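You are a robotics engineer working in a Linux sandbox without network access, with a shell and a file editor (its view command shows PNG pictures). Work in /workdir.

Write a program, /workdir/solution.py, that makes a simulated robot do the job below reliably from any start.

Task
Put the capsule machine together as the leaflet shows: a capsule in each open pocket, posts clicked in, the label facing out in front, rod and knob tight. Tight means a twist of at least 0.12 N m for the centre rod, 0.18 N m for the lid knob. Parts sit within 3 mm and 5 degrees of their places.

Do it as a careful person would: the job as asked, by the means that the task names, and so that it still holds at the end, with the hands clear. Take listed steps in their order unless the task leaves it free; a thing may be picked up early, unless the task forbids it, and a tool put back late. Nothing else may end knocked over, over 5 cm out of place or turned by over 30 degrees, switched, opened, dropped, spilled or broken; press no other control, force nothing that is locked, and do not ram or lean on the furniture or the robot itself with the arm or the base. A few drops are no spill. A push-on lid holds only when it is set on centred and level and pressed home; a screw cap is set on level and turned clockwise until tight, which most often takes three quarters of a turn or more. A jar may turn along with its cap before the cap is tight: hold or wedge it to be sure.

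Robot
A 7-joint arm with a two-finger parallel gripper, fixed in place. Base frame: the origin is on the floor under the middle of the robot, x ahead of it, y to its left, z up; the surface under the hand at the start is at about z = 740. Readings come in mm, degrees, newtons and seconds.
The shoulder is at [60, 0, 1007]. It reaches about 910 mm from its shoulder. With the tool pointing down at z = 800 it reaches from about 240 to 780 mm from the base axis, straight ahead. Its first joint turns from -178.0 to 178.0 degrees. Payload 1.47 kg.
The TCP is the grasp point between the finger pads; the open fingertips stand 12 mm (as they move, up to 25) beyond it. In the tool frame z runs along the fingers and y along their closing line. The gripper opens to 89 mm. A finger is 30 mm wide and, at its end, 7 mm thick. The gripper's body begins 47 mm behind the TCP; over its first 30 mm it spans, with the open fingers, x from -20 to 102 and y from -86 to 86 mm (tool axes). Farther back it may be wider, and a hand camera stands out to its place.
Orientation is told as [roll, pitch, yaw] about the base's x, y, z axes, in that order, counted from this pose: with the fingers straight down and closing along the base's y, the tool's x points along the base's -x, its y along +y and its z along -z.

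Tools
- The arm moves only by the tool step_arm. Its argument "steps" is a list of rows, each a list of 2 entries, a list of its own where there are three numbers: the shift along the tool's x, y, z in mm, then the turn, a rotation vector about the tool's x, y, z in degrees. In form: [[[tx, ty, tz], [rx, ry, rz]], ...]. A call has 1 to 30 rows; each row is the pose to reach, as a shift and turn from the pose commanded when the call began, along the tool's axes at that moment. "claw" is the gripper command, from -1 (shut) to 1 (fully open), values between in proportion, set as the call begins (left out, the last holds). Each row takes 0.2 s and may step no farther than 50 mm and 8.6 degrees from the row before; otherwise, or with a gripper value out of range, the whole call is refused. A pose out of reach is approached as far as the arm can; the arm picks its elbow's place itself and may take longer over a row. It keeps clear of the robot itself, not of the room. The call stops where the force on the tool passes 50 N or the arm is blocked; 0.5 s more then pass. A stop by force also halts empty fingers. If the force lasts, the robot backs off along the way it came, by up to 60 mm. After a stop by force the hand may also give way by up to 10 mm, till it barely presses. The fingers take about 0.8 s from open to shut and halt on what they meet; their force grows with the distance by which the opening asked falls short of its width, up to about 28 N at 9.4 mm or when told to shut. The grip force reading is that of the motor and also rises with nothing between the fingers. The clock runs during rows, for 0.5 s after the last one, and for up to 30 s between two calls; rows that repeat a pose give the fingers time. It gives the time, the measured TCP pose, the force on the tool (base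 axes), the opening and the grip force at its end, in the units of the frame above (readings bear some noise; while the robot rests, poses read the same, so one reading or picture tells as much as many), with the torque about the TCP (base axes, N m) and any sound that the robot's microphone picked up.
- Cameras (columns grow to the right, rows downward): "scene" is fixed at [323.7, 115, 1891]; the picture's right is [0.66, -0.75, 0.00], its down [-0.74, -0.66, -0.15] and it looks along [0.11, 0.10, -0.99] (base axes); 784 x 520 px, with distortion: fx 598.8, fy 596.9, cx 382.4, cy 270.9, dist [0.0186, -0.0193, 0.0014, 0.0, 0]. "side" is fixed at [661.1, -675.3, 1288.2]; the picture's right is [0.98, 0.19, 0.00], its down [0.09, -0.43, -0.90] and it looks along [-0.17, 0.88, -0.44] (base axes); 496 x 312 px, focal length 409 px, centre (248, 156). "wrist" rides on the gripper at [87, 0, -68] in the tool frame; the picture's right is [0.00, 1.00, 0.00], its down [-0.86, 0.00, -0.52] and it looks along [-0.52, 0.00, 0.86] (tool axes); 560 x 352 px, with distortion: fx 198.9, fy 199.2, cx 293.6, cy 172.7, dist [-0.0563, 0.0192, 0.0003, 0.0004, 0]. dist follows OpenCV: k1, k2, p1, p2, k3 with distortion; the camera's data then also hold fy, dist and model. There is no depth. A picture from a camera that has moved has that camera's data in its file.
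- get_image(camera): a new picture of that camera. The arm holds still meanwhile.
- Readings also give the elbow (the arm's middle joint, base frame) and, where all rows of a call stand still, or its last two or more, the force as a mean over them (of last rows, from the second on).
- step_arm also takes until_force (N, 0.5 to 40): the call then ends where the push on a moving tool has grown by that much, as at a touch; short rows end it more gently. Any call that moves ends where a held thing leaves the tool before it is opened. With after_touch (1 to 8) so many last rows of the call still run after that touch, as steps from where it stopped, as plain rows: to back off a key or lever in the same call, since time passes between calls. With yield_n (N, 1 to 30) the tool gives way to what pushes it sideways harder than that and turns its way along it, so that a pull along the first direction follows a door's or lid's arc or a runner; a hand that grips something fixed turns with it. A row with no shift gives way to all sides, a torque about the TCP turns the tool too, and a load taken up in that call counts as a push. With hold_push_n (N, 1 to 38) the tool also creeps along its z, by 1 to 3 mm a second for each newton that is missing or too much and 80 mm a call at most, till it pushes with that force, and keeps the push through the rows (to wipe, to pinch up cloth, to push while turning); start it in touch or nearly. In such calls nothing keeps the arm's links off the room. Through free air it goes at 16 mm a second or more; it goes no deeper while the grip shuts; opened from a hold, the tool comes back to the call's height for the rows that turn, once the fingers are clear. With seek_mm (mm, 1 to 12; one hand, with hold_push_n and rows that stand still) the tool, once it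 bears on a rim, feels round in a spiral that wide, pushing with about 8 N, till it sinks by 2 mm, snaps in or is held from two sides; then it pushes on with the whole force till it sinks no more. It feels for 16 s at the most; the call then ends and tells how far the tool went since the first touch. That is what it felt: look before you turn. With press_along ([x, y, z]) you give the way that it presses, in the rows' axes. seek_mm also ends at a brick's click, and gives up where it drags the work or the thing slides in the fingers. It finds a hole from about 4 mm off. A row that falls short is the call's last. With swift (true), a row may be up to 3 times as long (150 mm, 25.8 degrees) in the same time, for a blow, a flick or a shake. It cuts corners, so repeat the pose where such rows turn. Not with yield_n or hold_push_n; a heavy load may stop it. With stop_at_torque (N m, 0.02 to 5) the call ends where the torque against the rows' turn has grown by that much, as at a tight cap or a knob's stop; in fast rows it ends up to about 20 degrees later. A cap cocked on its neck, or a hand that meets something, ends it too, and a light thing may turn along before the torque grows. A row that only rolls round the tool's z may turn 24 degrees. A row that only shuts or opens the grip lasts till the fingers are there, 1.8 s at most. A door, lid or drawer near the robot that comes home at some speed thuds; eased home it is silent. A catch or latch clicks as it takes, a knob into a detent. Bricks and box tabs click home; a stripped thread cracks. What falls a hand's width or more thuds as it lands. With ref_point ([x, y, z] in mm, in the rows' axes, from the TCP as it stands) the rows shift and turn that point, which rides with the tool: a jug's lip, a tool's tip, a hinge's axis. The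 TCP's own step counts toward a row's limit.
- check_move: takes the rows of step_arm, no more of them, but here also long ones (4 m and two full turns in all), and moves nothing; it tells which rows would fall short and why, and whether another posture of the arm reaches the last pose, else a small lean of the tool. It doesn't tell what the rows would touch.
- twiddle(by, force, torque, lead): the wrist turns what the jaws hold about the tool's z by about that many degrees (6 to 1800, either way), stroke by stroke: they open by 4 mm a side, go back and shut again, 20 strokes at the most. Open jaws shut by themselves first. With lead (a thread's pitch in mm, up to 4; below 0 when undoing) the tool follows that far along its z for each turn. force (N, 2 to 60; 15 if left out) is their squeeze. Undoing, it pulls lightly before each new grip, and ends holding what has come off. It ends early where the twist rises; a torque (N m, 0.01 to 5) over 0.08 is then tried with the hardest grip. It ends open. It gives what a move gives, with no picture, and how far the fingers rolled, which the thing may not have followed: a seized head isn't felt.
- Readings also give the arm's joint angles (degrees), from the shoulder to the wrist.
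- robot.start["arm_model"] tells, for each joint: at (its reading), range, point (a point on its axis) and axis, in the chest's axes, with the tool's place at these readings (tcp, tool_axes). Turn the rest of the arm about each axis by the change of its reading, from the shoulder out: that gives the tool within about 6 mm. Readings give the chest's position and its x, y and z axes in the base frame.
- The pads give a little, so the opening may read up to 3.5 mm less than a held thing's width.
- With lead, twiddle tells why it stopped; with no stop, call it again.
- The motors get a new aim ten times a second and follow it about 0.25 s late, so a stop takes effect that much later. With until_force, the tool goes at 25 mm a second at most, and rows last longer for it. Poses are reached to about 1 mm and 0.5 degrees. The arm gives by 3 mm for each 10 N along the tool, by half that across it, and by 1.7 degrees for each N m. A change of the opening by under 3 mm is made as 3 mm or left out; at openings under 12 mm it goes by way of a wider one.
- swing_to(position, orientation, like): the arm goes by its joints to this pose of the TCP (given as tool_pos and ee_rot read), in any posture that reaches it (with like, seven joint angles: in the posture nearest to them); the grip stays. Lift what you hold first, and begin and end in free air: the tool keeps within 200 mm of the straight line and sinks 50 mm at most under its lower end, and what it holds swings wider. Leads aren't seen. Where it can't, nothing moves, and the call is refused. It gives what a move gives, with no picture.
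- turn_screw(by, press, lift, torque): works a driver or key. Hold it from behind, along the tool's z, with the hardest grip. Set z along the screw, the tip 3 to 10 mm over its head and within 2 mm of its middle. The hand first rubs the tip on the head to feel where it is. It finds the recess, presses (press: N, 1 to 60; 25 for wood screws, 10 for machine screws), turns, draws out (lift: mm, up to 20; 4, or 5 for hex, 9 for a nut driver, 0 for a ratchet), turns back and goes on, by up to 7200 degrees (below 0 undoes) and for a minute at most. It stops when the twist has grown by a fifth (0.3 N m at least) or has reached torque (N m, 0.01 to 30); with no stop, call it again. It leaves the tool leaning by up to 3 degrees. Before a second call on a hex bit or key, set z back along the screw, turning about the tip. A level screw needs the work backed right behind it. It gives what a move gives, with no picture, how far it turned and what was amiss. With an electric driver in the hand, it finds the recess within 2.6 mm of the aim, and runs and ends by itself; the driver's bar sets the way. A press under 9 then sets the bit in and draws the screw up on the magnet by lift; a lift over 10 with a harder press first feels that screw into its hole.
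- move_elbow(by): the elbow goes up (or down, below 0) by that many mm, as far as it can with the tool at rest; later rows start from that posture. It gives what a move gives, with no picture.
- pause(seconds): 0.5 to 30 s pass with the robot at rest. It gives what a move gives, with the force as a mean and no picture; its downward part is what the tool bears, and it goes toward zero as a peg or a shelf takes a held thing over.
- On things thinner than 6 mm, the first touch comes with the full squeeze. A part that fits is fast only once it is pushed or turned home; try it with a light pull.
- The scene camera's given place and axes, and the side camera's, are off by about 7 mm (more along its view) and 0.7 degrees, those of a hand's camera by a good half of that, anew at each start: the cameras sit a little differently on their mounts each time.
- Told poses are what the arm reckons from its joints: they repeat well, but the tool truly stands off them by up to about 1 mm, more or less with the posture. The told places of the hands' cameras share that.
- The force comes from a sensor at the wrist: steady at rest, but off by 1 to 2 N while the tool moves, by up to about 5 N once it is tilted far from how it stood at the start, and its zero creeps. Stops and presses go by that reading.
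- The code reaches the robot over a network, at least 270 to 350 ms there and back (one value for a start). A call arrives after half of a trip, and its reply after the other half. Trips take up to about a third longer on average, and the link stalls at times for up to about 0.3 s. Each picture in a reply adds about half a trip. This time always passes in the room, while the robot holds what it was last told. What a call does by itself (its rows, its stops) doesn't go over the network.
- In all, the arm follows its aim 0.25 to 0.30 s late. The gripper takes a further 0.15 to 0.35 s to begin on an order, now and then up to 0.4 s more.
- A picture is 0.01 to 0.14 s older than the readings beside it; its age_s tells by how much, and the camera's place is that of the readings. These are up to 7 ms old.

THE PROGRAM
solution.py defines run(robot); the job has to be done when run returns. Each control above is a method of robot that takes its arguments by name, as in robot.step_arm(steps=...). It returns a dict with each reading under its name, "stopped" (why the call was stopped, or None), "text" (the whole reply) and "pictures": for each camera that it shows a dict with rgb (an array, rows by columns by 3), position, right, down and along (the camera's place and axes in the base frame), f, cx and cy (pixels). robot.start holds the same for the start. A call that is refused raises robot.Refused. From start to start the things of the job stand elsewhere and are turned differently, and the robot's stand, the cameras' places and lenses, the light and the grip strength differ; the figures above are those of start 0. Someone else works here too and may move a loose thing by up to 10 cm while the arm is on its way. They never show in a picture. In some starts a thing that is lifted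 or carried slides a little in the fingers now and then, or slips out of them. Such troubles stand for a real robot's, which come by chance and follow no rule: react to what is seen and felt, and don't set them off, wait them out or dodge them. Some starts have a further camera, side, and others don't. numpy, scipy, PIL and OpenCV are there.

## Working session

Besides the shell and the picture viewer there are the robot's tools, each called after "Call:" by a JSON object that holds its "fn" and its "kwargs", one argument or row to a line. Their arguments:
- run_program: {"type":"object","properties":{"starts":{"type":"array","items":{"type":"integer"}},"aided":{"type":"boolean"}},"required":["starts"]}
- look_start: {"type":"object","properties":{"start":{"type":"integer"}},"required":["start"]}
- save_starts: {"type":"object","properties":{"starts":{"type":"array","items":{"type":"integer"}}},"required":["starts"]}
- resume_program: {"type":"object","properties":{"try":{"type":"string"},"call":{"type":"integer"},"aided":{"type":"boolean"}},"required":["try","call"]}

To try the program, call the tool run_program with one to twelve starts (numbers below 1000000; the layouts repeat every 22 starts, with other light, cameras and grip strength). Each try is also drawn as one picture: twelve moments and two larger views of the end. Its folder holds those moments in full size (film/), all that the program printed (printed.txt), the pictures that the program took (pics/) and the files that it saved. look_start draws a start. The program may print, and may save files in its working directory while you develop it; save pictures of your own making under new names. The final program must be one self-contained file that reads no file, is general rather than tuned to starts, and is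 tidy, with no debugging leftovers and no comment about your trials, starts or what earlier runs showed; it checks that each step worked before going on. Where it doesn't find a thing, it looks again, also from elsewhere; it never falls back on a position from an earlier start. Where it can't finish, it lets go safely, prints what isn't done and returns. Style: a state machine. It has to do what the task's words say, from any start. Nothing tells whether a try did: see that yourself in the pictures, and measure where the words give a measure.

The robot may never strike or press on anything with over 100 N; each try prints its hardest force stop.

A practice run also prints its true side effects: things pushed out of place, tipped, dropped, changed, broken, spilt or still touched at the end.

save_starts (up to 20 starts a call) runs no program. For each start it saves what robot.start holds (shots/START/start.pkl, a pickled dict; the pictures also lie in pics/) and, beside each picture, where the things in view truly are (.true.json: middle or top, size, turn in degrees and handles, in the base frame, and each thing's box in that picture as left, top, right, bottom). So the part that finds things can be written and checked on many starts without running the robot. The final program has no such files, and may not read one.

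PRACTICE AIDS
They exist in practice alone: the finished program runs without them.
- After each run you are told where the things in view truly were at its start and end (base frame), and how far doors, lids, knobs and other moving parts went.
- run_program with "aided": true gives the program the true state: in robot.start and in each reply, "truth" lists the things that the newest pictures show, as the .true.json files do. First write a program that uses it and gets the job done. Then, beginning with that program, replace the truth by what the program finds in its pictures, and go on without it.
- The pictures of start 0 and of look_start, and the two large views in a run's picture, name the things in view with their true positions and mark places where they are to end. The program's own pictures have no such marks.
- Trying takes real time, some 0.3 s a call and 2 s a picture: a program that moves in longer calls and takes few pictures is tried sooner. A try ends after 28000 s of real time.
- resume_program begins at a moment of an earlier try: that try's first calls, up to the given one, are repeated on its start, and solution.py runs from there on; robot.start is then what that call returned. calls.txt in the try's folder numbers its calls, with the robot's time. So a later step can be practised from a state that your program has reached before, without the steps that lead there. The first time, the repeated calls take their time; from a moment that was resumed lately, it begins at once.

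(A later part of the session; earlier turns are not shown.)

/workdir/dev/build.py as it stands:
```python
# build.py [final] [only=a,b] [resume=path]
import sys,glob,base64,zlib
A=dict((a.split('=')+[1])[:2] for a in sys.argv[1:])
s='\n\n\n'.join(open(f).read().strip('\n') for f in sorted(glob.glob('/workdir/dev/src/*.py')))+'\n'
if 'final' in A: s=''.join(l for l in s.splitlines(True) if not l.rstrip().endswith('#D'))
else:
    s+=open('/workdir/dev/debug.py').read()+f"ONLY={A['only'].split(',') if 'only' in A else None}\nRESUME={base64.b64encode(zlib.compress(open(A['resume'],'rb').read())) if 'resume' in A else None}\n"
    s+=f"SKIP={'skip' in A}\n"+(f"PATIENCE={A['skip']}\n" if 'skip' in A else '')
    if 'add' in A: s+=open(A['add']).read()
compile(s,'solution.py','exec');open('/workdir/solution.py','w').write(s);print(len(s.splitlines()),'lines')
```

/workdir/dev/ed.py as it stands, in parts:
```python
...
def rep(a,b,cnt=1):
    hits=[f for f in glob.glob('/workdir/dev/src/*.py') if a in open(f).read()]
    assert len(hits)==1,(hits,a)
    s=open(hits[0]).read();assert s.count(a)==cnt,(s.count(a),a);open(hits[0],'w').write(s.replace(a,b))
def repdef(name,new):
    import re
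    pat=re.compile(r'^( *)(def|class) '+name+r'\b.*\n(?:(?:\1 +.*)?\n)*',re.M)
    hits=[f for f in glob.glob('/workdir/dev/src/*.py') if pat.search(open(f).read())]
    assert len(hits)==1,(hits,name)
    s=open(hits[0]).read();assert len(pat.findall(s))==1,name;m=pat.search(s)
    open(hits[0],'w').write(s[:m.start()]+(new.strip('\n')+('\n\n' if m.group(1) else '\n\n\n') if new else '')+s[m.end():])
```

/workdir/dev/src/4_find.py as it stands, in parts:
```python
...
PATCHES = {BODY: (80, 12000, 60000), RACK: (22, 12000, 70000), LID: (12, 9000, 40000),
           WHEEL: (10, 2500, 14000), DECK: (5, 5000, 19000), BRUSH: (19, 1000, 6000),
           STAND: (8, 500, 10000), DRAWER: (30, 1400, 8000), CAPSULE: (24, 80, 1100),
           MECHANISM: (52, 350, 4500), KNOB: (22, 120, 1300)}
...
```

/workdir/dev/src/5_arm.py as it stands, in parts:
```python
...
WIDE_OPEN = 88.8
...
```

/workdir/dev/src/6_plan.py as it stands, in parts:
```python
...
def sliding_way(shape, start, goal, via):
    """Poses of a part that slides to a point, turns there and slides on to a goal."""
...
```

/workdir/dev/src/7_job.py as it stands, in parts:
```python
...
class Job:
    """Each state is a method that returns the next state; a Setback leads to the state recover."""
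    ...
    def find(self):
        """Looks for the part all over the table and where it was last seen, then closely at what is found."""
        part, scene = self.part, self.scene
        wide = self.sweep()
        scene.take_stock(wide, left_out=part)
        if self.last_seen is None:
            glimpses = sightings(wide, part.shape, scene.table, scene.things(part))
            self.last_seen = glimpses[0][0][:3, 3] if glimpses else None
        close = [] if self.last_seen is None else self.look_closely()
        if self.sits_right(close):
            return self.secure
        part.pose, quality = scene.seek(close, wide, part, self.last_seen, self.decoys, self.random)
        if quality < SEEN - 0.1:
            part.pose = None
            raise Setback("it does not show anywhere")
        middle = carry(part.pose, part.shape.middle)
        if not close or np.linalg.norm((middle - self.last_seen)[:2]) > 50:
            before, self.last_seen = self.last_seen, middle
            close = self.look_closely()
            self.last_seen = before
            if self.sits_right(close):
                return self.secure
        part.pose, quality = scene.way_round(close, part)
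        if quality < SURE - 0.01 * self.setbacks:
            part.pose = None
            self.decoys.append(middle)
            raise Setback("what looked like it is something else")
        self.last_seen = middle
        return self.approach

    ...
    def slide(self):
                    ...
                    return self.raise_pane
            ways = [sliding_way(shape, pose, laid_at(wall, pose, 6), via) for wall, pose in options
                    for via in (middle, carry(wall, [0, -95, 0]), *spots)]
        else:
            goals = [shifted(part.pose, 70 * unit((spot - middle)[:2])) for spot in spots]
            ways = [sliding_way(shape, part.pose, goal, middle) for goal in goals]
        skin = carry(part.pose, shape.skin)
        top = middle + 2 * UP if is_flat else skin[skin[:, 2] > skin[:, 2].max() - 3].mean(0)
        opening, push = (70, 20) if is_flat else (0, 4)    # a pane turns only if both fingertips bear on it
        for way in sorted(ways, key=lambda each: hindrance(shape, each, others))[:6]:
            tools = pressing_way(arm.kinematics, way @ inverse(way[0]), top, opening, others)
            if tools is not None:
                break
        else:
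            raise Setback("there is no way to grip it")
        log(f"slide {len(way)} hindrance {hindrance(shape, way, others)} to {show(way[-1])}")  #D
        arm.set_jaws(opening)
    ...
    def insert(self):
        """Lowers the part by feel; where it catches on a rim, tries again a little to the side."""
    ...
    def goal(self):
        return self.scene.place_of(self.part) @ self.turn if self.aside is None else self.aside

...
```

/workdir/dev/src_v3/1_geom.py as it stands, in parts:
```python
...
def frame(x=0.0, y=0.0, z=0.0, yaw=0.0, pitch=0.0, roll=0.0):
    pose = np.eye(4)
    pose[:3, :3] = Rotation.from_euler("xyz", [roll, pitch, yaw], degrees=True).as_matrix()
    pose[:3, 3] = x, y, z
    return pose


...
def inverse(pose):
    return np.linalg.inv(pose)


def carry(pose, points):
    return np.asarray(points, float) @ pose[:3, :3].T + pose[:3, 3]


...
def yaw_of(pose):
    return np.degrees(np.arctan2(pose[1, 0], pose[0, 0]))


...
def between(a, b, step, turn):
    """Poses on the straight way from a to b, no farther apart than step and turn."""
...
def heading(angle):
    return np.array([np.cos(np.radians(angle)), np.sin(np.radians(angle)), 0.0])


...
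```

```bash
cd /workdir && cat dev/src/5_arm.py dev/src/6_plan.py; cat /tmp/x4.py
```

```text
# ---------------------------------------------------------------- the arm

WIDE_OPEN = 88.8
TRAVEL_ROOM = 30.0
UNREACHED = -999.0


class Setback(Exception):
    """A step did not go as it should."""


class Kinematics:
    """The arm's joints, for many poses at a time."""

    def __init__(self, start):
        model = start["arm_model"]
        chest, tool = np.eye(4), np.eye(4)
        chest[:3] = np.c_[np.transpose(start["chest axes"]), start["chest position"]]
        tool[:3] = np.c_[np.transpose(model["tool_axes"]), model["tcp"]]
        self.tool = chest @ tool
        self.rest, self.limits = np.array(model["at"]), np.array(model["range"])
        self.points = carry(chest, model["point"])
        self.axes = unit(np.array(model["axis"]) @ chest[:3, :3].T)
        self.shoulder = self.points[0]

    def azimuth(self, point):
        away = point - self.shoulder
        return np.degrees(np.arctan2(away[..., 1], away[..., 0]))

    def forward(self, joints):
        """Tool poses, and a point and the direction of each joint's axis."""
        turn, shift = np.tile(np.eye(3), (len(joints), 1, 1)), np.zeros((len(joints), 3))
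        points, axes = [], []
        for point, axis, angles in zip(self.points, self.axes, (joints - self.rest).T):
            points.append(turn @ point + shift)
            axes.append(turn @ axis)
            turn = turn @ Rotation.from_rotvec(np.outer(angles, axis), degrees=True).as_matrix()
            shift = points[-1] - turn @ point
        poses = np.tile(np.eye(4), (len(joints), 1, 1))
        poses[:, :3, :3], poses[:, :3, 3] = turn, shift
        return poses @ self.tool, np.stack(points, 1), np.stack(axes, 1)

    def solve(self, poses):
        """Joint angles with the elbow up, and how many degrees they keep from their limits."""
        poses = np.array(poses)
        joints = np.tile([0.0, 20, 0, 100, 0, 60, 0], (len(poses), 1))
        joints[:, 0] = self.azimuth(poses[:, :3, 3] - 200 * poses[:, :3, 2])
        yaws = np.arctan2(-poses[:, 1, 0] - poses[:, 0, 1], poses[:, 1, 1] - poses[:, 0, 0])
        joints[:, 6] = (joints[:, 0] - np.degrees(yaws)) % 360 - 180
        free = [0, 1, 3, 4, 5, 6]
        for _ in range(25):
            now, points, axes = self.forward(joints)
            turn = Rotation.from_matrix(poses[:, :3, :3] @ now[:, :3, :3].transpose(0, 2, 1)).as_rotvec()
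            miss = np.c_[(poses - now)[:, :3, 3] / 300, turn]
            if abs(miss).max() < 1e-3:
                break
            slopes = np.dstack([np.cross(axes, now[:, None, :3, 3] - points) / 300, axes])[:, free]
            stiffness = slopes @ slopes.transpose(0, 2, 1) + 1e-4 * np.eye(6)
            step = np.degrees(np.linalg.solve(stiffness, slopes @ miss[..., None])[..., 0])
            joints[:, free] += step / np.maximum(abs(step).max(1, keepdims=True) / 20, 1)
            joints[:, 3] = np.maximum(joints[:, 3], 28)
        joints[:, 6] = (joints[:, 6] + 180) % 360 - 180
        low, high = self.limits.T.copy()
        low[[1, 3, 5]] = -38, 34, 10    # short of the robot's body, of a stretched elbow and wrist
        margin = np.minimum(joints - low, high - joints).min(1) - 2
        return joints, np.where(abs(miss).max(1) < 3e-3, margin, UNREACHED)

    def room(self, joints, things):
        """Distance from the wrist and the forearm to things and to the table."""
        _, points, axes = self.forward(joints)
        wrist, flange = points[:, 5], points[:, 6]
        middles = np.stack([*(wrist - k * axes[:, 4] for k in range(0, 300, 60)),
                            *(flange - k * axes[:, 6] for k in (0, 50, 100)),
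                            *(wrist + k * axes[:, 5] for k in (-40, 40))], 1)
        return np.minimum(distance_to(middles, things), middles[..., 2] - TABLE).min(1) - 55


def joint_path(first, last):
    return np.linspace(first, last, int(abs((last - first) * [3, 2, 1, 2, 1, 1, 1]).max() / 7) + 2)


def room_for(points, tools, things):
    """For each tool pose, the distance from points that ride on it to things and to the table."""
    tools = np.array(tools)
    moved = points @ tools[:, :3, :3].transpose(0, 2, 1) + tools[:, None, :3, 3]
    return np.minimum(distance_to(moved, things, TRAVEL_ROOM + 5), moved[..., 2] - TABLE).min(1)


class Arm:
    def __init__(self, robot):
        self.robot = robot
        self.kinematics = Kinematics(robot.start)
        self.gripped = 0.0    # the width of the part that is being carried
        self.sounds = ""
        self.take_note(robot.start)
        self.aim = self.pose    # the commanded pose, from which rows count
        self.camera = Camera()
        self.camera.mount = inverse(self.pose) @ Picture(robot.start["pictures"]["wrist"], self.camera).told

    def take_note(self, reply):
        self.reply = reply
        self.pose = frame(*reply["tool_pos"], *reply["ee_rot"][::-1]) @ POINT_DOWN
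        self.joints = np.array(reply["joint angles"])
        self.opening = reply["gripper_width"]
        self.stopped = reply["stopped"] or ""
        self.sounds += " ".join(line for line in reply["text"].splitlines() if line.startswith("heard"))
        if self.gripped and ("left the tool" in self.stopped or self.opening < 0.4 * self.gripped):
            self.gripped, self.aim = 0.0, self.pose
            raise Setback("it slipped out of the fingers")

    def picture(self):
        return Picture(self.robot.get_image(camera="wrist")["pictures"]["wrist"], self.camera, self.opening)

    def follow(self, poses, opening=None, **options):
        """Goes through poses and tells whether it got to the last without being stopped."""
        if opening is not None:
            options["claw"] = float(np.clip(2 * opening / WIDE_OPEN - 1, -1, 1))
        for first in range(0, len(poses), 30):
            changes = [inverse(self.aim) @ pose for pose in poses[first:first + 30]]
            rows = [[change[:3, 3].round(3).tolist(), turn_of(change).round(3).tolist()] for change in changes]
            self.take_note(self.robot.step_arm(steps=rows, **options))
            self.aim = self.aim @ changes[-1]
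            distance, angle = gap(self.aim, self.pose)
            if self.stopped or "hold_push_n" in options or distance > 5 or angle > 3:
                self.aim = self.pose
                return False
        return True

    def move(self, target, step=25.0, **options):
        return self.follow(between(self.aim, target, step, 6), **options)

    def set_jaws(self, opening):
        self.follow([self.aim], opening)

    def call(self, control, **arguments):
        self.take_note(getattr(self.robot, control)(**arguments))
        self.aim = self.pose

    def torque_about(self, axis):
        """The torque on the tool about the upright line through a pose."""
        lever = (self.pose - axis)[:3, 3] / 1000
        return self.reply["moment"][2] + np.cross(lever, self.reply["ft_force"])[2]

    def swing(self, joints, target):
        """Goes by the joints, in legs short enough to stay near the straight line."""
        legs = int(abs(joints[0] - self.joints[0]) // 70) + 1
        stations = np.linspace(self.joints, joints, legs + 1)[1:]
        for station, pose in zip(stations, [*self.kinematics.forward(stations)[0][:-1], target]):
            try:
                self.call("swing_to", position=pose[:3, 3].tolist(), orientation=angles_of(pose @ POINT_DOWN),
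                          like=station.tolist())
            except self.robot.Refused:
                return False
            if self.stopped or gap(pose, self.pose)[0] > 8:
                return False
            self.aim = pose
        return True

    def glide(self, joints, target):
        """Goes the way of a swing, but gently, row by row."""
        first = self.posture_at(self.aim)
        poses = [*self.kinematics.forward(joint_path(first, joints))[0][1:-1], target]
        return self.follow([row for a, b in zip([self.aim, *poses], poses) for row in between(a, b, 35, 8)])

    def posture_at(self, pose):
        """Joint angles for a pose near the present one."""
        (joints,), (margin,) = self.kinematics.solve([pose])
        joints[6] += 360 * np.round((self.joints[6] - joints[6]) / 360)
        return joints if margin > UNREACHED and abs(joints - self.joints).max() < 75 else self.joints

    def raised(self, pose, level):
        """A pose lifted to a level and drawn in as far as the reach demands, with its joints."""
        inward = -heading(self.kinematics.azimuth(pose[:3, 3]))
        lift = max(level - pose[2, 3], 0)
        poses = [shifted(pose, lift * UP + k * inward) for k in np.r_[0:lift + 11:10, -10:-60:-10]]
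        joints, margin = self.kinematics.solve(poses)
        reached = margin > np.clip(self.kinematics.solve([pose])[1][0] - 2, UNREACHED, -1)
        first = np.argmax(reached)
        return (poses[first], joints[first]) if reached[first] else (None, None)

    def travel(self, target, things, load=np.zeros((0, 3))):
        """Goes to a pose over the things, as low as leaves room for the arm, the hand and its load."""
        skin = hand(self.opening).skin
        points = np.vstack([skin, load])

        def is_free(riders, a, b, wanted):
            room = room_for(riders, [a, *between(a, b, 15, 5)], things)
            return room.min() > min(room[0], room[-1], wanted) - 1.5

        distance, angle = gap(self.aim, target)
        if distance < 120 and angle < 30 and is_free(points, self.aim, target, 15):
            near = abs(self.kinematics.solve([target])[0][0, 6] - self.joints[6]) < 90
            if near and self.move(target):
                return
        for level in min(self.aim[2, 3], target[2, 3]) + np.arange(0, 450, 25):
            start, (end, last) = self.raised(self.aim, level)[0], self.raised(target, level)
            if start is None or end is None:
                continue
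            path = joint_path(self.posture_at(start), last)
            if (self.kinematics.room(path, things).min() > 15
                    and room_for(points, self.kinematics.forward(path)[0], things).min() > TRAVEL_ROOM
                    and is_free(skin, end, target, 0)):
                break
        else:
            raise Setback("there is no free way for the arm")
        if gap(self.aim, start)[0] > 1 and not self.move(start, 35):
            raise Setback(f"the arm was stopped as it rose: {self.stopped}")
        usual, other = (self.glide, self.swing) if self.gripped else (self.swing, self.glide)
        if not usual(last, end) and ("force" in self.stopped or "blocked" in self.stopped or not other(last, end)):
            raise Setback(f"the arm was stopped on its way: {self.stopped}")
        if gap(end, target)[0] > 0.1 and not self.move(target):
            raise Setback(f"the arm was stopped as it came down: {self.stopped}")

    def viewpoint(self, point, distance, yaw, things, pitches=(0, 20, 40, 55, 70)):
        """A free pose within reach that aims the camera at a point, as near to a yaw as may be."""
        options = sorted(itertools.product(range(-180, 180, 15), pitches),
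                         key=lambda option: abs(option[0]) + 0.8 * abs(option[1] - pitches[0]))
        sight = frame(*carry(self.camera.mount, [0, -0.1 * distance, distance]))
        points = hand(WIDE_OPEN).skin
        for rise in (0, 50, 100, 160):
            poses = [frame(*(point + rise * UP), yaw + turn, pitch) @ POINT_DOWN @ inverse(sight)
                     for turn, pitch in options]
            for pose, joints, margin in zip(poses, *self.kinematics.solve(poses)):
                if (margin > 3 and joints[3] < 158 and self.kinematics.room(joints[None], things)[0] > 20
                        and room_for(points, [pose], things)[0] > 20):
                    return pose
        raise Setback("there is no place to look from")

    def look_at(self, point, distance, yaw, things, **options):
        self.travel(self.viewpoint(point, distance, yaw, things, **options), things)
        return self.picture()


# ---------------------------------------------------------------- choosing a grip

class Handling:
    """How a shape is gripped and set in."""

    def __init__(self, widths, floor, catches, holds=(), handle=(0, 0), draw=25, proud=0.0, torque=None):
        self.widths = widths      # the width between the jaws for each yaw of the hand, the best first
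        self.floor = floor        # how low on the standing part the fingertips go
        self.catches = catches    # heights over its place at which it may catch on a rim
        self.holds = holds        # point, yaw and width of further grips, for when it lies awkwardly
        self.handle = handle      # where on it the fingers meet
        self.draw = draw          # how far it is first lifted straight up
        self.proud = proud        # how high it stands before it is clicked or screwed home
        self.torque = torque      # the twist, in N m, from which on it is tight


HANDLING = {
    DRAWER: Handling({0: 6, 90: 31.6}, 52, (90, 6), [((0, 0, 62), 0, 6), ((0, 0, 60), 90, 31.6),
                                                     ((0, 0, 18), 90, 38.4)]),
    MECHANISM: Handling({0: 28.6, 180: 28.6}, 41, (58, 50),
                        [((0, 2, 45), 0, 28.6), ((0, 2, 7), 0, 28.6), ((0, 0, 32), 90, 59), ((0, -10, 35), 90, 60)],
                        handle=(0, 2)),
    DECK: Handling({yaw: 20 for yaw in range(0, 360, 90)}, 8, (6,)),
    WHEEL: Handling({0: 29}, 13, (23,)),
    BRUSH: Handling({90: 6, 270: 6, 0: 35.4, 180: 35.4}, 22, (13,),
                    [((2, 0, 30), 0, 35.4), ((0, 0, 17.7), 90, 37.8), ((12, 50, 7), 0, 13), ((12, -50, 7), 0, 13)],
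                    handle=(2, 0)),
    CAPSULE: Handling({0: 29.5}, 13.5, (10,), [((0, 0, 19), 0, 29.5), ((0, 0, 8), 0, 31)]),
    ROD: Handling({0: 7.5}, 132, (58, 51), [((0, 0, 92), 0, 7), ((0, 0, 71), 0, 22)], draw=55, proud=6.3, torque=0.12),
    POST: Handling({0: 18}, 86, (12,), [((0, 0, z), 0, 18) for z in (95, 60, 35)], proud=2.0),
    PANE: Handling({0: 3, 180: 3}, 75, (100,),
                   [((x, 0, z), 0, 3) for x, z in [(0, 88), (-50, 88), (50, 88), *oblong(56, 12, y=44)]]),
    LID: Handling({yaw: 38 for yaw in range(0, 180, 36)}, 13.5, (38, 7)),
    KNOB: Handling({0: 28}, 4, (12.4,), [((0, 0, z), 0, 28) for z in (7, 11, 15)], proud=4.4, torque=0.18),
}


class Grip:
    """The hand at a hold on a part, with the point of the pads that lies aside and inset from their tip."""

    def __init__(self, shape, hold, width, aside=0.0, inset=0.0, cost=0.0):
        self.width, self.cost = width, cost
        self.wide, self.loose = (width + 11 + 3 * (width > 4), max(width + 7, 14)) if width else (0, 0)
        self.pinch = frame(aside, 0, tip_length(width) - inset)
        self.tool = hold @ POINT_DOWN @ inverse(self.pinch)
        points = carry(inverse(self.tool), shape.skin)
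        self.depth = tip_length(width) - points[abs(points[:, 0]) < 25, 2].min()


@lru_cache(maxsize=None)
def grips(shape):
    """All grips that keep the hand clear of the part itself, the most trusted first."""
    handling, found = HANDLING[shape], []
    inset = min(15, (shape.height - handling.floor) / 2)
    tilts = [0] if shape is CAPSULE else range(-60, 61, 5)
    for tilt, (yaw, width) in itertools.product(tilts, handling.widths.items()):
        aside = (15 - inset) * min(1, abs(tilt) / 25)    # a leaning finger holds with its lower corner
        height = handling.floor + heading(abs(tilt)) @ [inset, 15 - aside, 0]
        cost = 0.15 * abs(tilt) + 2 * (tilt != 0) + 4 * (width != next(iter(handling.widths.values())))
        found.append(Grip(shape, frame(*handling.handle, height, yaw, tilt), width, -np.sign(tilt) * aside, inset, cost))
    for (point, yaw, width), turn, tilt, (aside, inset) in itertools.product(
            handling.holds, (0, 180), range(-135, 136, 15), [(0, 13), (0, 7), (0, 3), (-9, 6), (9, 6)]):
        if not turn or shape in (MECHANISM, BRUSH, PANE):
            cost = 12 + 0.05 * abs(tilt) + 0.2 * abs(aside) - 0.3 * inset + 8 * (inset < 5)
            found.append(Grip(shape, frame(*point, yaw + turn, tilt), width, aside, inset, cost))
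    clear = [grip for grip in found if shape.distance(carry(grip.tool, hand(grip.wide).skin)).min() > 0.3
             and hand(grip.width + 2).distance(carry(inverse(grip.tool), shape.skin)).min() > 0]
    return sorted(clear, key=lambda grip: grip.cost)


def look_alikes(pose, symmetry):
    if not symmetry and tilt_of(pose) > 3:    # start a round thing from where its y axis is level
        pose = pose @ frame(yaw=np.degrees(np.arctan2(pose[2, 1], pose[2, 0])))
    return [pose @ frame(yaw=turn) for turn in np.arange(0, 360, 360 / (symmetry or 24))]


def best_station(kinematics, poses, grip, opening, rise, things):
    """Of a part's poses, the one that leaves most room to the hand as it holds, lifts and backs off."""
    best = -np.inf, None
    points = np.vstack([hand(opening).skin, hand(grip.width).skin[::3]])
    tools = np.array(poses) @ grip.tool
    poses = np.array(poses)[(tools[:, 2, :3] @ points.T).min(1) + tools[:, 2, 3] > TABLE + 0.5]
    if not len(poses):
        return best
    paths = np.stack([*(frame(z=k * rise) @ poses @ grip.tool for k in (0, 0.5, 1)),
                      *(poses @ grip.tool @ frame(z=-k * (grip.depth + 20)) for k in (0.3, 0.6, 1))], 1)
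    joints, margins = kinematics.solve(paths.reshape(-1, 4, 4))
    for pose, path, angles, margin in zip(poses, paths, joints.reshape(-1, 6, 7), margins.reshape(-1, 6)):
        if margin.min() < 0 or np.ptp(angles[:, 6]) > 90:
            continue
        ease = 0.2 * min(margin.min(), 20) - 0.005 * abs(angles[0, 6])
        if ease + 8 > best[0] and room_for(points, path[:1], things)[0] > 0.5:
            room = min(room_for(points, path, things).min(), kinematics.room(angles, things).min() - 15, 8)
            if room > 0.5 and ease + room_worth(room) > best[0]:
                best = ease + room_worth(room), pose
    return best


def room_worth(room):
    return np.interp(room, [0, 2, 8], [-4, 4, 8])


def choose_grip(kinematics, shape, options, sources, targets, rise, things):
    """Of some grips, the one that serves best at both ends, with its source and target."""
    best = -np.inf, None
    for grip in options:
        if best[1] and grip.cost > min(best[1][0].cost + 10, 24 - best[0]):
            break
        taking, source = best_station(kinematics, sources, grip, grip.wide, HANDLING[shape].draw, things)
        if taking + 12 - grip.cost > best[0]:
            giving, target = best_station(kinematics, targets, grip, grip.loose, rise, things)
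            if taking + giving - grip.cost > best[0]:
                best = taking + giving - grip.cost, (grip, source, target)
    return best[1]


def free_spots(table, shoulder, things, near, count=3):
    """Points on the table with much room round them, in easy reach and not far from a point."""
    grid = table_grid(table, 25, 80)
    room = distance_to(grid + 10 * UP, things, 130)
    reach = np.linalg.norm((grid - shoulder)[:, :2], axis=1)
    worth = room - 0.08 * np.linalg.norm(grid - near, axis=1) - 0.5 * np.maximum(abs(reach - 560) - 70, 0)
    spots = []
    for _ in range(count):
        spots.append(grid[worth.argmax()])
        worth[np.linalg.norm(grid - spots[-1], axis=1) < 100] = -np.inf
    return spots


def laid_on(shape, point, attitude):
    """The pose in which a part with this attitude rests on a point."""
    points = carry(attitude, shape.skin)
    return shifted(attitude, point - [*points[:, :2].mean(0), points[:, 2].min()])


def fingertips_on(shape):
    """The shut fingers set on a part's top, upright or leaning on one corner."""
    return [Grip(shape, frame(0, 0, shape.height, yaw, tilt), 0, -15 * np.sign(tilt))
            for tilt in sorted(range(-40, 41, 5), key=abs) for yaw in (0, 180)]


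# ---------------------------------------------------------------- a pane that lies flat
# It is wider than the jaws open. So its foot is laid against a side of the rack, and one pad lifts
# its top edge till both fingers get round it. A wall's frame has its y axis pointing into the rack.

RAISED_PANE = frame(roll=35)
RAISING_OPENING = 26.0
RAISING_WAY = [(97.5, 1, 8), (96, 6, 15), (94, 15, 30), (82, 38, 35)]    # distance, elevation, lean of the pad


def walls(rack):
    return [rack @ frame(yaw=yaw) @ frame(offset, -distance)
            for yaw, distance, offsets in ((0, 80, (0, -50, 50)), (180, 80, (0, -50, 50)),
                                           (90, 142.5, (0,)), (270, 142.5, (0,))) for offset in offsets]


def laid_at(wall, pane, distance):
    """The pose of a flat pane, with the same side up, whose foot lies at a distance from a wall."""
    return wall @ frame(0, -distance, 1.5, roll=90) @ frame(yaw=180 * (pane[2, 1] < 0))


def raising_pose(wall, tool, distance, elevation, lean):
    """The hand, turned like tool, with the tip of its outer pad at a distance and elevation from a wall's foot."""
    side = np.sign(tool[:3, 1] @ wall[:3, 1])
    return (wall @ frame(roll=-elevation) @ frame(y=-distance, roll=elevation + lean) @ frame(yaw=90 - 90 * side)
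            @ POINT_DOWN @ frame(0, side * RAISING_OPENING / 2, -tip_length(RAISING_OPENING)))


def sliding_way(shape, start, goal, via):
    """Poses of a part that slides to a point, turns there and slides on to a goal."""
    middle, end = carry(start, shape.middle), carry(goal, shape.middle)
    turn = yaw_of(goal @ inverse(start))
    corners = [frame(*middle[:2]), frame(*via[:2]), frame(*via[:2], yaw=turn), frame(*end[:2], yaw=turn)]
    way = [pose for a, b in zip(corners, corners[1:]) for pose in between(a, b, 10, 5)]
    return np.array([corners[0], *way]) @ inverse(corners[0]) @ start


def pressing_way(kinematics, moves, point, opening, things):
    """Tool poses that keep the fingertips on a point of a sliding part, with the most room; None if there are none."""
    best = 0.0, None
    for yaw in range(0, 360, 30):
        tools = moves @ frame(*point, yaw) @ POINT_DOWN @ frame(z=-tip_length(opening))
        joints, margins = kinematics.solve(tools)
        if margins.min() > 0 and abs(np.diff(joints[:, 6])).max() < 90:
            room = room_for(hand(opening).skin, frame(z=3) @ tools, things)
            best = max(best, (room.mean() * (room.min() > 0), tools), key=lambda entry: entry[0])
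    return best[1]


def hindrance(shape, way, things):
    """How long a sliding way is and how much of it leads through things, tall ones above all."""
    points = np.array([carry(pose, thinned(shape.skin, 80)) for pose in way])
    total = len(way)
    for height, weight in ((3, 10), (28, 50)):
        points[..., 2] = TABLE + height
        total += weight * (distance_to(points, things, 5).min(1) < 3).sum()
    return total
def tp():
    T=SPY.truth;T=T['things'] if isinstance(T,dict) else T
    t=[t for t in T if t['name']=='front pane'][0];return np.array(t['centre']),t['yaw']
def experiment(s):
    a=s.arm;sc=s.scene;s.part=[p for p in sc.parts if p.name=='front pane'][0];s.part.pose=None;th=sc.things()
    a.picture();sg=1
    for op,push in [(88.8,3),(88.8,6),(80,4),(80,7),(70,7)]:
        c,y=tp();tool=frame(*c[:2],TABLE+3,y+90)@POINT_DOWN@frame(z=-tip_length(op))
        if abs(a.kinematics.solve([tool])[0][0,6])>100: tool=tool@frame(yaw=180)
        a.set_jaws(op);a.travel(shifted(tool,10*UP),th);a.call('pause',seconds=.5);m0=np.array(a.reply['moment']);f0=np.array(a.reply['ft_force'])
        a.move(shifted(tool,-6*UP),1,until_force=2);z=a.pose[2,3]
        a.follow([a.aim]*6,hold_push_n=push)
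        l=f"op {op} push {push} z {z-tool[2,3]:.1f} {a.pose[2,3]-tool[2,3]:.1f} F {(a.reply['ft_force']-f0)[2]:.1f} Mx {((a.reply['moment']-m0)@a.pose[:3,:3]).round(2)}"
        a.follow(between(a.aim,a.aim@frame(yaw=30*sg),5,3),hold_push_n=push);l+=f" z {a.pose[2,3]-tool[2,3]:.1f}"
        a.move(shifted(a.aim,30*UP));a.picture();c2,y2=tp();print(l+f' turn {y2-y:.0f} {(c2-c)[:2]}');sg=-sg
Job.next_part=experiment
```

```bash
cd /workdir && sed -n 545,556p dev/src/7_job.py; cat dev/src/1_geom.py; grep -n "def tip_length" -A32 dev/src/2_models.py; grep -n "^RACK\|^SLOTTED_RACK\|^PANE\|^LABEL" -A2 dev/src/2_models.py; cat dev/x3.py dev/mk.sh dev/debug.py
```

```text
    def secure(self):
        last_steps = {ROD: self.screw, KNOB: self.screw, POST: self.click, PANE: self.probe}
        return last_steps.get(self.part.shape, self.next_part)

    def probe(self):
        """Feels whether the part has gone all the way in."""
        self.misfit = self.feel_top() > 2.5
        self.withdraw(20)
        if self.misfit:
            raise Setback("it does not go all the way in")
        return self.read_label if self.part.shape is PANE and self.part.symmetry == 1 else self.next_part

"""Assembles the capsule machine as its leaflet shows.

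Parts are found by fitting outline models to pictures of the hand camera, which is first
calibrated on the machine body. A state machine then takes each part through
find, grasp, carry, insert and check. Units are mm, degrees and newtons; poses are 4 x 4 matrices.
"""
import copy
import itertools
import warnings
from functools import cached_property, lru_cache

import cv2
import numpy as np
from scipy.spatial.transform import Rotation

TABLE = 740.0
UP = np.array([0.0, 0.0, 1.0])


# ---------------------------------------------------------------- poses

def frame(x=0.0, y=0.0, z=0.0, yaw=0.0, pitch=0.0, roll=0.0):
    pose = np.eye(4)
    pose[:3, :3] = Rotation.from_euler("xyz", [roll, pitch, yaw], degrees=True).as_matrix()
    pose[:3, 3] = x, y, z
    return pose


def twist(values):
    """The pose for a shift and a rotation vector."""
    pose = np.eye(4)
    pose[:3, :3] = cv2.Rodrigues(np.radians(np.asarray(values[3:6], float)))[0]
    pose[:3, 3] = values[:3]
    return pose


def inverse(pose):
    return np.linalg.inv(pose)


def carry(pose, points):
    return np.asarray(points, float) @ pose[:3, :3].T + pose[:3, 3]


def shifted(pose, shift):
    pose = pose.copy()
    pose[:len(shift), 3] += shift
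    return pose


def turn_of(pose):
    return Rotation.from_matrix(pose[:3, :3]).as_rotvec(degrees=True)


def angles_of(pose):
    with warnings.catch_warnings():
        warnings.simplefilter("ignore")    # with the hand level, roll and yaw are not unique
        return Rotation.from_matrix(pose[:3, :3]).as_euler("xyz", degrees=True).tolist()


def yaw_of(pose):
    return np.degrees(np.arctan2(pose[1, 0], pose[0, 0]))


def tilt_of(pose):
    return np.degrees(np.arccos(np.clip(pose[2, 2], -1, 1)))


def gap(a, b):
    """Distance and angle between two poses."""
    return np.linalg.norm(a[:3, 3] - b[:3, 3]), np.linalg.norm(turn_of(inverse(a) @ b))


def between(a, b, step, turn):
    """Poses on the straight way from a to b, no farther apart than step and turn."""
    distance, angle = gap(a, b)
    count = max(1, int(np.ceil(max(distance / step, angle / turn))))
    change = inverse(a) @ b
    values = np.r_[change[:3, 3], turn_of(change)]
    return [a @ twist(values * (i + 1) / count) for i in range(count)]


def unit(vectors):
    return vectors / (np.linalg.norm(vectors, axis=-1, keepdims=True) + 1e-12)


def heading(angle):
    return np.array([np.cos(np.radians(angle)), np.sin(np.radians(angle)), 0.0])


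POINT_DOWN = frame(pitch=180)


210:def tip_length(opening):
211-    """How far the fingertips stand beyond the TCP: they swing forward as they shut."""
212-    return np.interp(opening, [0, 8, 22, 33, 44, 67, 89], [24.4, 24.8, 25, 24.6, 23.4, 19.3, 12])
213-
214-
215-def fingers(opening):
216-    tip, pad = tip_length(opening), opening / 2
217-    layers = [(pad, pad + 7, tip - 17, tip), (pad, pad + 11.5, tip - 33, tip - 17),
218-              (pad, pad + 18, tip - 45, tip - 33), (pad * 0.8, pad * 0.8 + 36, -36, tip - 45),
219-              (pad * 0.6, pad * 0.6 + 54, -47, -36)]
220-    return [box(15, (outer - inner) / 2, z0, z1, y=side * (outer + inner) / 2)
221-            for inner, outer, z0, z1 in layers for side in (-1, 1)]
222-
223-
224-@lru_cache(maxsize=64)
225-def hand(opening):
226-    """Fingers, gripper body and camera in the tool's frame."""
227-    return Shape([*fingers(opening), box(32, 60 + 0.3 * opening, -150, -47), box(38, 30, -125, -47, x=66)])
124:PANE_SLOTS = [frame(62.5, y, 8) for y in (-57, -19, 19, 57)]
125-SLOT_EDGES = [*[outline(oblong(5.7, 5.7, *slot[:2, 3]), 22) for slot in POST_SLOTS],
126-              *[outline(oblong(67, 2.1, *slot[:2, 3]), 22, 5) for slot in PANE_SLOTS]]
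127:PANE_LEAN = 4.0
128:LABEL = np.array(list(itertools.product(range(-52, 53, 4), [-1.5], (69, 77, 85))))
129-
130-BODY = Shape(
--
185:PANE = Shape(
186-    [box(66, 1.5, 0, 99)],
187-    [outline(oblong(66, 1.55), 99, 4), uprights([(-66, 0), (66, 0)], 20, 99, 6)], symmetry=2,
--
197:RACK = Shape(
198-    [box(142.5, 80, 0, 22), drum(10.5, 0, 50, -87.4, -58)],
199-    [outline(oblong(142.5, 80), 22, 5)], {"wood": [outline(oblong(135, 73), 22, 20)]}, symmetry=2,
--
206:SLOTTED_RACK = RACK.drawn_as(RACK.edges, *SLOT_EDGES)
207-ROD_TIP = ROD.drawn_as(shaft(3.8, 149, 160), ring(3.5, 160))
208-
# dev harness: lets go of parts on purpose, to practise the recoveries.  CFG: name fragment -> (chance, modes)
_lift=Job.lift;_follow=Arm.follow;HS=dict(budget=None,done={},rng=None)
def lift(s):
    if HS['rng'] is None: HS['rng']=np.random.default_rng(int(np.asarray(SPY.start['pictures']['scene']['rgb']).sum())+SEED)
    rng=HS['rng'];HS['budget']=None;c=[v for k,v in CFG.items() if k in s.part.name]
    if c and not HS['done'].get(s.part.name):
        HS['done'][s.part.name]=1
        if rng.random()<c[0][0]:
            mode=rng.choice(c[0][1]);log('FORCED '+mode)
            if mode=='flat':
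                _lift(s);a=s.arm;sp=free_spots(s.scene.table,a.kinematics.shoulder,s.scene.things(s.part),s.part.pose[:3,3])
                for k in range(200):
                    pose=laid_on(s.part.shape,sp[rng.integers(3)]+3*UP,frame(yaw=rng.uniform(0,360),roll=rng.choice([-25,25])))
                    if best_station(a.kinematics,[pose],s.grip,60,40,s.scene.things(s.part))[1] is not None: break
                a.travel(pose@inverse(s.held),s.scene.things(s.part),carry(s.held,s.part.shape.skin))
                a.set_jaws(60);a.move(a.aim@frame(z=-60));a.set_jaws(0)
            HS['budget']=[mode,rng.uniform(s.grip.depth+3,150) if mode=='rise' else rng.uniform(.1,.75)*np.linalg.norm((s.goal()-s.part.pose)[:2,3]),s.arm.aim]
    return _lift(s)
def follow(a,poses,opening=None,**o):
    b=HS['budget']
    if b and a.gripped and opening is None:
        for i,p in enumerate(poses):
            d=(p-b[2])[:3,3];h=np.linalg.norm(d[:2])
            if (d[2]>b[1] or h>15) if b[0]=='rise' else h>b[1]:
                HS['budget']=None;_follow(a,poses[:i+1]);log(f'DROP up {d[2]:.0f} side {h:.0f}');a.set_jaws(max(a.opening+8,14));a.set_jaws(0);return _follow(a,poses[i:],opening,**o)
    return _follow(a,poses,opening,**o)
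Job.lift=lift;Arm.follow=follow
#!/bin/bash
# mk.sh "CFG dict" seed build-args...
cd /workdir; (echo "CFG=$1;SEED=$2"; cat dev/x3.py) > /tmp/x.py; shift; shift; python3 dev/build.py add=/tmp/x.py "$@"


# ---- debug
import pickle,re,time,traceback,base64,zlib
SHAPES={k:v for k,v in list(globals().items()) if isinstance(v,Shape)}
NAME={id(v):k for k,v in SHAPES.items()}
class Spy:
    def __init__(s,robot): s.r=robot; s.n=0; s.clock=0; s.start=robot.start; s.Refused=robot.Refused
    def __getattr__(s,k):
        def f(**kw):
            s.n+=1; r=getattr(s.r,k)(**kw); s.truth=r.get('truth'); s.clock=r.get('clock',s.clock)
            if k!='get_image':
                TRACE.append(f"{s.n} {k} { {a:(b if a!='steps' else (len(b),b[-1])) for a,b in kw.items() if a not in('like','position','orientation')} } -> t {r.get('clock')} {r.get('tool_pos')} {r.get('ee_rot')} F {r.get('ft_force')} M {r.get('moment')} w {r.get('gripper_width')} q {r.get('joint angles')} {extra(r)}")
                if 'heard' in r['text'] or (r['stopped'] and 'as was asked' not in r['stopped']): log('  ! '+k+' '+extra(r))
            return r
        return f
TRACE=[];SPY=None;EV=[]
def extra(r):
    skip=('clock','tool_pos','ee_rot','ft_force','moment','gripper_','joint angles','elbow','chest','joints allow')
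    return ' | '.join(l for l in r['text'].split('\n') if not l.startswith(skip)).replace('the force on the tool changed by as much as was asked','TOUCH').replace("; the commanded pose now lies on the row's line, as far along as the tool got",'')
def show(p):
    e=angles_of(p)
    return '['+' '.join(f'{v:.1f}' for v in p[:3,3])+' / '+' '.join(f'{v:.1f}' for v in e)+']'
def overlay(p,fits,k=2):
    im=cv2.resize(np.clip(p.rgb*125,0,255).astype(np.uint8),None,fx=k,fy=k,interpolation=cv2.INTER_CUBIC)
    for (sh,pose),c in zip(fits,itertools.cycle([(0,255,0),(0,255,255),(255,0,255)])):
        pts=visible_edges(p,sh,pose)[0];px=p.project(carry(pose,pts));px=px[p.lookup(p.clear,px)>0]
        for u,v in (px+.5)*k-.5: im[int(round(v)),int(round(u))]=c
    return im
def log(s,pictures=(),fits=()):
    LOG.append(f'{SPY.n}@{SPY.clock:.0f} {s}'.replace('np.float64','').replace('np.float32',''))
    for p in pictures:
        n=getattr(p,'n',0)
        cv2.imwrite(f'o{n:03d}_{s.split()[0]}.jpg',overlay(p,fits)[...,::-1],[1,93,cv2.IMWRITE_JPEG_SAMPLING_FACTOR,cv2.IMWRITE_JPEG_SAMPLING_FACTOR_444])
        EV.append(dict(n=n,tag=s.split()[0],part=JOB.part and JOB.part.name,told=p.told,opening=p.opening,mount=p.camera.mount,corr=p.camera.correction,fits=[(NAME.get(id(a)),b) for a,b in fits],things=[(NAME.get(id(a)),b) for a,b in JOB.scene.things(JOB.part)],held=getattr(JOB,'held',None),parts=[{k:v for k,v in vars(q).items() if k not in('shape','base')} for q in JOB.scene.everything],last_seen=JOB.last_seen,table=JOB.scene.table,truth=getattr(p,'truth',None),pinch=getattr(getattr(JOB,'grip',None),'pinch',None)))
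_pic=Arm.picture
def _p(s):
    p=_pic(s);p.n=SPY.n;p.truth=SPY.truth;return p
Arm.picture=_p
def checkpoint(job):
    sc=job.scene
    st=dict(parts=[{k:v for k,v in vars(p).items() if k not in('shape','base')} for p in sc.everything],table=sc.table,kin=vars(job.arm.kinematics),cam=vars(job.arm.camera),aim=job.arm.aim,reply={k:v for k,v in job.arm.reply.items() if k not in('pictures','truth')},n=SPY.n)
    pickle.dump(st,open(f'cp{SPY.n:03d}.pkl','wb'))
    if ONLY is not None: sc.parts.sort(key=lambda p: not any(o in p.name for o in ONLY))
    nxt=next((p for p in sc.parts if not p.done),None)
    if ONLY is not None and nxt and not any(o in nxt.name for o in ONLY): raise StopIteration
_fin=Job.finish
def _finish(s):
    if SKIP and s.part is not None and s.part.shape not in (DECK,WHEEL,ROD,LID):
        log('SKIPPED '+s.part.name);s.part.seated=False;return s.next_part
    return _fin(s)
Job.finish=_finish
def debug_run(robot):
    global SPY,JOB
    SPY=Spy(robot);t0=time.process_time()
    try:
        if RESUME:
            st=pickle.loads(zlib.decompress(base64.b64decode(RESUME)));SPY.n=st['n']
            SPY.start=SPY.get_image(camera='scene')
            def init(a,robot):
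                a.robot=robot;a.gripped=0.0;a.sounds='';a.kinematics=Kinematics.__new__(Kinematics);vars(a.kinematics).update(st['kin']);a.camera=Camera();vars(a.camera).update(st['cam']);a.take_note(robot.pause(seconds=0.5));a.aim=st['aim'] if gap(st['aim'],a.pose)[0]<2 else a.pose
            Arm.__init__=init
            JOB=Job(SPY);JOB.scene.table=st['table'] if 'table' in st else st['job']['table']
            for p in JOB.scene.everything:
                d=[d for d in st['parts'] if d['name']==p.name][0];vars(p).update({k:v for k,v in d.items() if k not in('place','symmetry')})
                if d.get('fitted'): p.seated=p.done=True
            JOB.survey=JOB.next_part
        else: JOB=Job(SPY)
        JOB.run()
    except StopIteration: pass
    except Exception: LOG.append(traceback.format_exc());_print(LOG[-1])
    print(f'END calls {SPY.n} clock {SPY.clock:.0f} cpu {time.process_time()-t0:.0f}')
    open('trace.txt','w').write('\n'.join(TRACE));open('log.txt','w').write('\n'.join(LOG));pickle.dump(EV,open('ev.pkl','wb'))
LOG=[];_print=print
def print(s): LOG.append(s);_print(s[:110])
```

```bash
cd /workdir && cat dev/ed.py | head -30; cat > /tmp/e.py <<'EOF'
import sys; sys.path.insert(0,'/workdir/dev')
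from ed import *
repdef('sliding_way','''def sliding_way(shape, start, goal, via):
    """Poses of a part that slides to a point, turns there and slides on to a goal. It goes round in
    small circles as it turns, since the table then holds it back less."""
    middle, end = carry(start, shape.middle), carry(goal, shape.middle)
    turn = yaw_of(goal @ inverse(start))
    circling = [frame(*(via + 12 * heading(15 * yaw))[:2], yaw=yaw) for yaw in np.linspace(0, turn, int(abs(turn) / 3))]
    corners = [frame(*middle[:2]), frame(*via[:2]), *circling, frame(*end[:2], yaw=turn)]
    way = [pose for a, b in zip(corners, corners[1:]) for pose in between(a, b, 10, 5)]
    return np.array([corners[0], *way]) @ inverse(corners[0]) @ start
''')
rep('opening, push = (70, 20) if is_flat','opening, push = (WIDE_OPEN, 6) if is_flat')
EOF
python3 /tmp/e.py; cat > /tmp/x5.py <<'EOF'
_np=Job.next_part
def np_(s):
    r=_np(s)
    if s.part is not None and s.part.name=='front pane': s.part.pose=None; s.last_seen=None
    return r
Job.next_part=np_
EOF
ls runs/022_start45/*.pkl; python3 dev/build.py "only=front pane" resume=runs/020_start45/cp334.pkl add=/tmp/x5.py
```

```text
import glob
def rep(a,b,cnt=1):
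    hits=[f for f in glob.glob('/workdir/dev/src/*.py') if a in open(f).read()]
    assert len(hits)==1,(hits,a)
    s=open(hits[0]).read();assert s.count(a)==cnt,(s.count(a),a);open(hits[0],'w').write(s.replace(a,b))
def repdef(name,new):
    import re
    pat=re.compile(r'^( *)(def|class) '+name+r'\b.*\n(?:(?:\1 +.*)?\n)*',re.M)
    hits=[f for f in glob.glob('/workdir/dev/src/*.py') if pat.search(open(f).read())]
    assert len(hits)==1,(hits,name)
    s=open(hits[0]).read();assert len(pat.findall(s))==1,name;m=pat.search(s)
    open(hits[0],'w').write(s[:m.start()]+(new.strip('\n')+('\n\n' if m.group(1) else '\n\n\n') if new else '')+s[m.end():])
runs/022_start45/cp336.pkl
runs/022_start45/cp439.pkl
runs/022_start45/ev.pkl
2252 lines
```

Call:
{"fn": "resume_program", "kwargs": {
  "try": "022_start45",
  "call": 393,
  "aided": true
}}

```text
start 45: the program ran to its end; ended at 940 s after 8 calls; force stops 0; side effects: none; picture: runs/025_start45/film.png
truly, at the start (base frame, mm): machine body middle [513.0, 302.0, 790.0], turned -139.0 degrees; coin drawer middle [407.0, 143.0, 777.0], turned -94.0 degrees; coin mechanism middle [599.0, 41.0, 769.0], turned -41.0 degrees; deck plate middle [398.0, 473.0, 754.0], turned -67.0 degrees; capsule wheel middle [303.0, 275.0, 755.0], turned -43.0 degrees; brush plate middle [666.0, 181.0, 763.0], turned -113.0 degrees; toy capsule middle [568.0, -29.0, 756.0], turned -46.0 degrees; toy capsule middle [693.0, -64.0, 756.0], turned 109.0 degrees; toy capsule middle [644.0, -22.0, 756.0], turned -75.0 degrees; plain pane middle [220.0, 649.0, 797.0], turned 51.0 degrees; plain pane middle [250.0, 625.0, 797.0], turned 51.0 degrees; plain pane middle [279.0, 601.0, 797.0], turned 51.0 degrees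; front pane middle [309.0, 577.0, 797.0], turned 51.0 degrees; machine lid middle [839.0, 103.0, 753.0], turned 145.0 degrees; corner post middle [148.0, 553.0, 806.0], turned -39.0 degrees; corner post middle [190.0, 519.0, 806.0], turned -39.0 degrees
truly, at the end (base frame, mm): machine body middle [513.0, 302.0, 790.0], turned -139.0 degrees; coin mechanism middle [485.0, 379.0, 811.0], turned -139.0 degrees; deck plate middle [514.0, 299.0, 848.0], turned -139.0 degrees; capsule wheel middle [514.0, 299.0, 854.0], turned -49.0 degrees; brush plate middle [485.0, 274.0, 858.0], turned -139.0 degrees; toy capsule middle [541.0, 323.0, 855.0], turned -3.0 degrees; toy capsule middle [537.0, 273.0, 855.0], turned 89.0 degrees; toy capsule middle [490.0, 327.0, 855.0], turned 27.0 degrees; plain pane middle [220.0, 649.0, 797.0], turned 51.0 degrees; plain pane middle [249.0, 625.0, 797.0], turned 51.0 degrees; plain pane middle [279.0, 602.0, 797.0], turned 51.0 degrees; front pane middle [330.0, 413.0, 741.0], turned -85.0 degrees; machine lid middle [839.0, 103.0, 753.0], turned 145.0 degrees; corner post middle [507.0, 200.0, 884.0], turned -49.0 degrees; corner post middle [414.0, 307.0, 884.0], turned -49.0 degrees; corner post middle [614.0, 293.0, 884.0], turned -49.0 degrees
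Traceback (most recent call last):
  File "solution.py", line 2237, in debug_run
    JOB.run()
    ~~~~~~~^^
  File "solution.py", line 1606, in run
    state = state()
  File "solution.py", line 1680, in find
    glimpses = sightings(wide, part.shape, scene.table, scene.things(part))
  File "solution.py", line 705, in sightings
    height, smallest, largest = PATCHES[shape]
                                ~~~~~~~^^^^^^^
KeyError: <<run_path>.Shape object at 0x7f4c50f92c60>

END calls 342 clock 940 cpu 1
```

```bash
cd /workdir && cat > /tmp/e.py <<'EOF'
import sys; sys.path.insert(0,'/workdir/dev')
from ed import *
rep('''        if self.last_seen is None:
            glimpses''','''        if self.last_seen is None and part.shape in PATCHES:
            glimpses''')
EOF
python3 /tmp/e.py; python3 dev/build.py "only=front pane" resume=runs/020_start45/cp334.pkl add=/tmp/x5.py
```

```text
2252 lines
```

Call:
{"fn": "resume_program", "kwargs": {
  "try": "022_start45",
  "call": 393,
  "aided": true
}}

```text
start 45: the program ran to its end; ended at 1468 s after 218 calls; force stops 0; side effects: none; picture: runs/026_start45/film.png
truly, at the start (base frame, mm): machine body middle [513.0, 302.0, 790.0], turned -139.0 degrees; coin drawer middle [407.0, 143.0, 777.0], turned -94.0 degrees; coin mechanism middle [599.0, 41.0, 769.0], turned -41.0 degrees; deck plate middle [398.0, 473.0, 754.0], turned -67.0 degrees; capsule wheel middle [303.0, 275.0, 755.0], turned -43.0 degrees; brush plate middle [666.0, 181.0, 763.0], turned -113.0 degrees; toy capsule middle [568.0, -29.0, 756.0], turned -46.0 degrees; toy capsule middle [693.0, -64.0, 756.0], turned 109.0 degrees; toy capsule middle [644.0, -22.0, 756.0], turned -75.0 degrees; plain pane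 middle [220.0, 649.0, 797.0], turned 51.0 degrees; plain pane middle [250.0, 625.0, 797.0], turned 51.0 degrees; plain pane middle [279.0, 601.0, 797.0], turned 51.0 degrees; front pane middle [309.0, 577.0, 797.0], turned 51.0 degrees; machine lid middle [839.0, 103.0, 753.0], turned 145.0 degrees; corner post middle [148.0, 553.0, 806.0], turned -39.0 degrees; corner post middle [190.0, 519.0, 806.0], turned -39.0 degrees
truly, at the end (base frame, mm): machine body middle [513.0, 302.0, 790.0], turned -139.0 degrees; coin mechanism middle [485.0, 379.0, 811.0], turned -139.0 degrees; deck plate middle [514.0, 299.0, 848.0], turned -139.0 degrees; capsule wheel middle [514.0, 299.0, 854.0], turned -49.0 degrees; brush plate middle [485.0, 274.0, 858.0], turned -139.0 degrees; toy capsule middle [541.0, 323.0, 855.0], turned -3.0 degrees; toy capsule middle [537.0, 273.0, 855.0], turned 89.0 degrees; toy capsule middle [490.0, 327.0, 855.0], turned 27.0 degrees; plain pane middle [217.0, 653.0, 797.0], turned 50.0 degrees; plain pane middle [246.0, 629.0, 797.0], turned 50.0 degrees; plain pane middle [275.0, 604.0, 797.0], turned 50.0 degrees; front pane middle [286.0, 451.0, 741.0], turned 50.0 degrees; machine lid middle [839.0, 103.0, 753.0], turned 145.0 degrees; corner post middle [507.0, 200.0, 884.0], turned -49.0 degrees; corner post middle [414.0, 307.0, 884.0], turned -49.0 degrees; corner post middle [614.0, 293.0, 884.0], turned -49.0 degrees
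front pane: it was slid to where it can be gripped
front pane: the fingers shut to 0.0 mm instead of 3 mm
front pane: there is no free way for the arm
front pane: there is no free way for the arm
front pane: there is no free way for the arm
front pane: the fingers shut to 0.0 mm instead of 3 mm
front pane: there is no free way for the arm
front pane: there is no free way for the arm
front pane: there is no free way for the arm
front pane: there is no free way for the arm
front pane: there is no free way for the arm
Not done: front pane, plain pane 1, plain pane 2, plain pane 3, lid, lid knob
END calls 552 clock 1468 cpu 138
```

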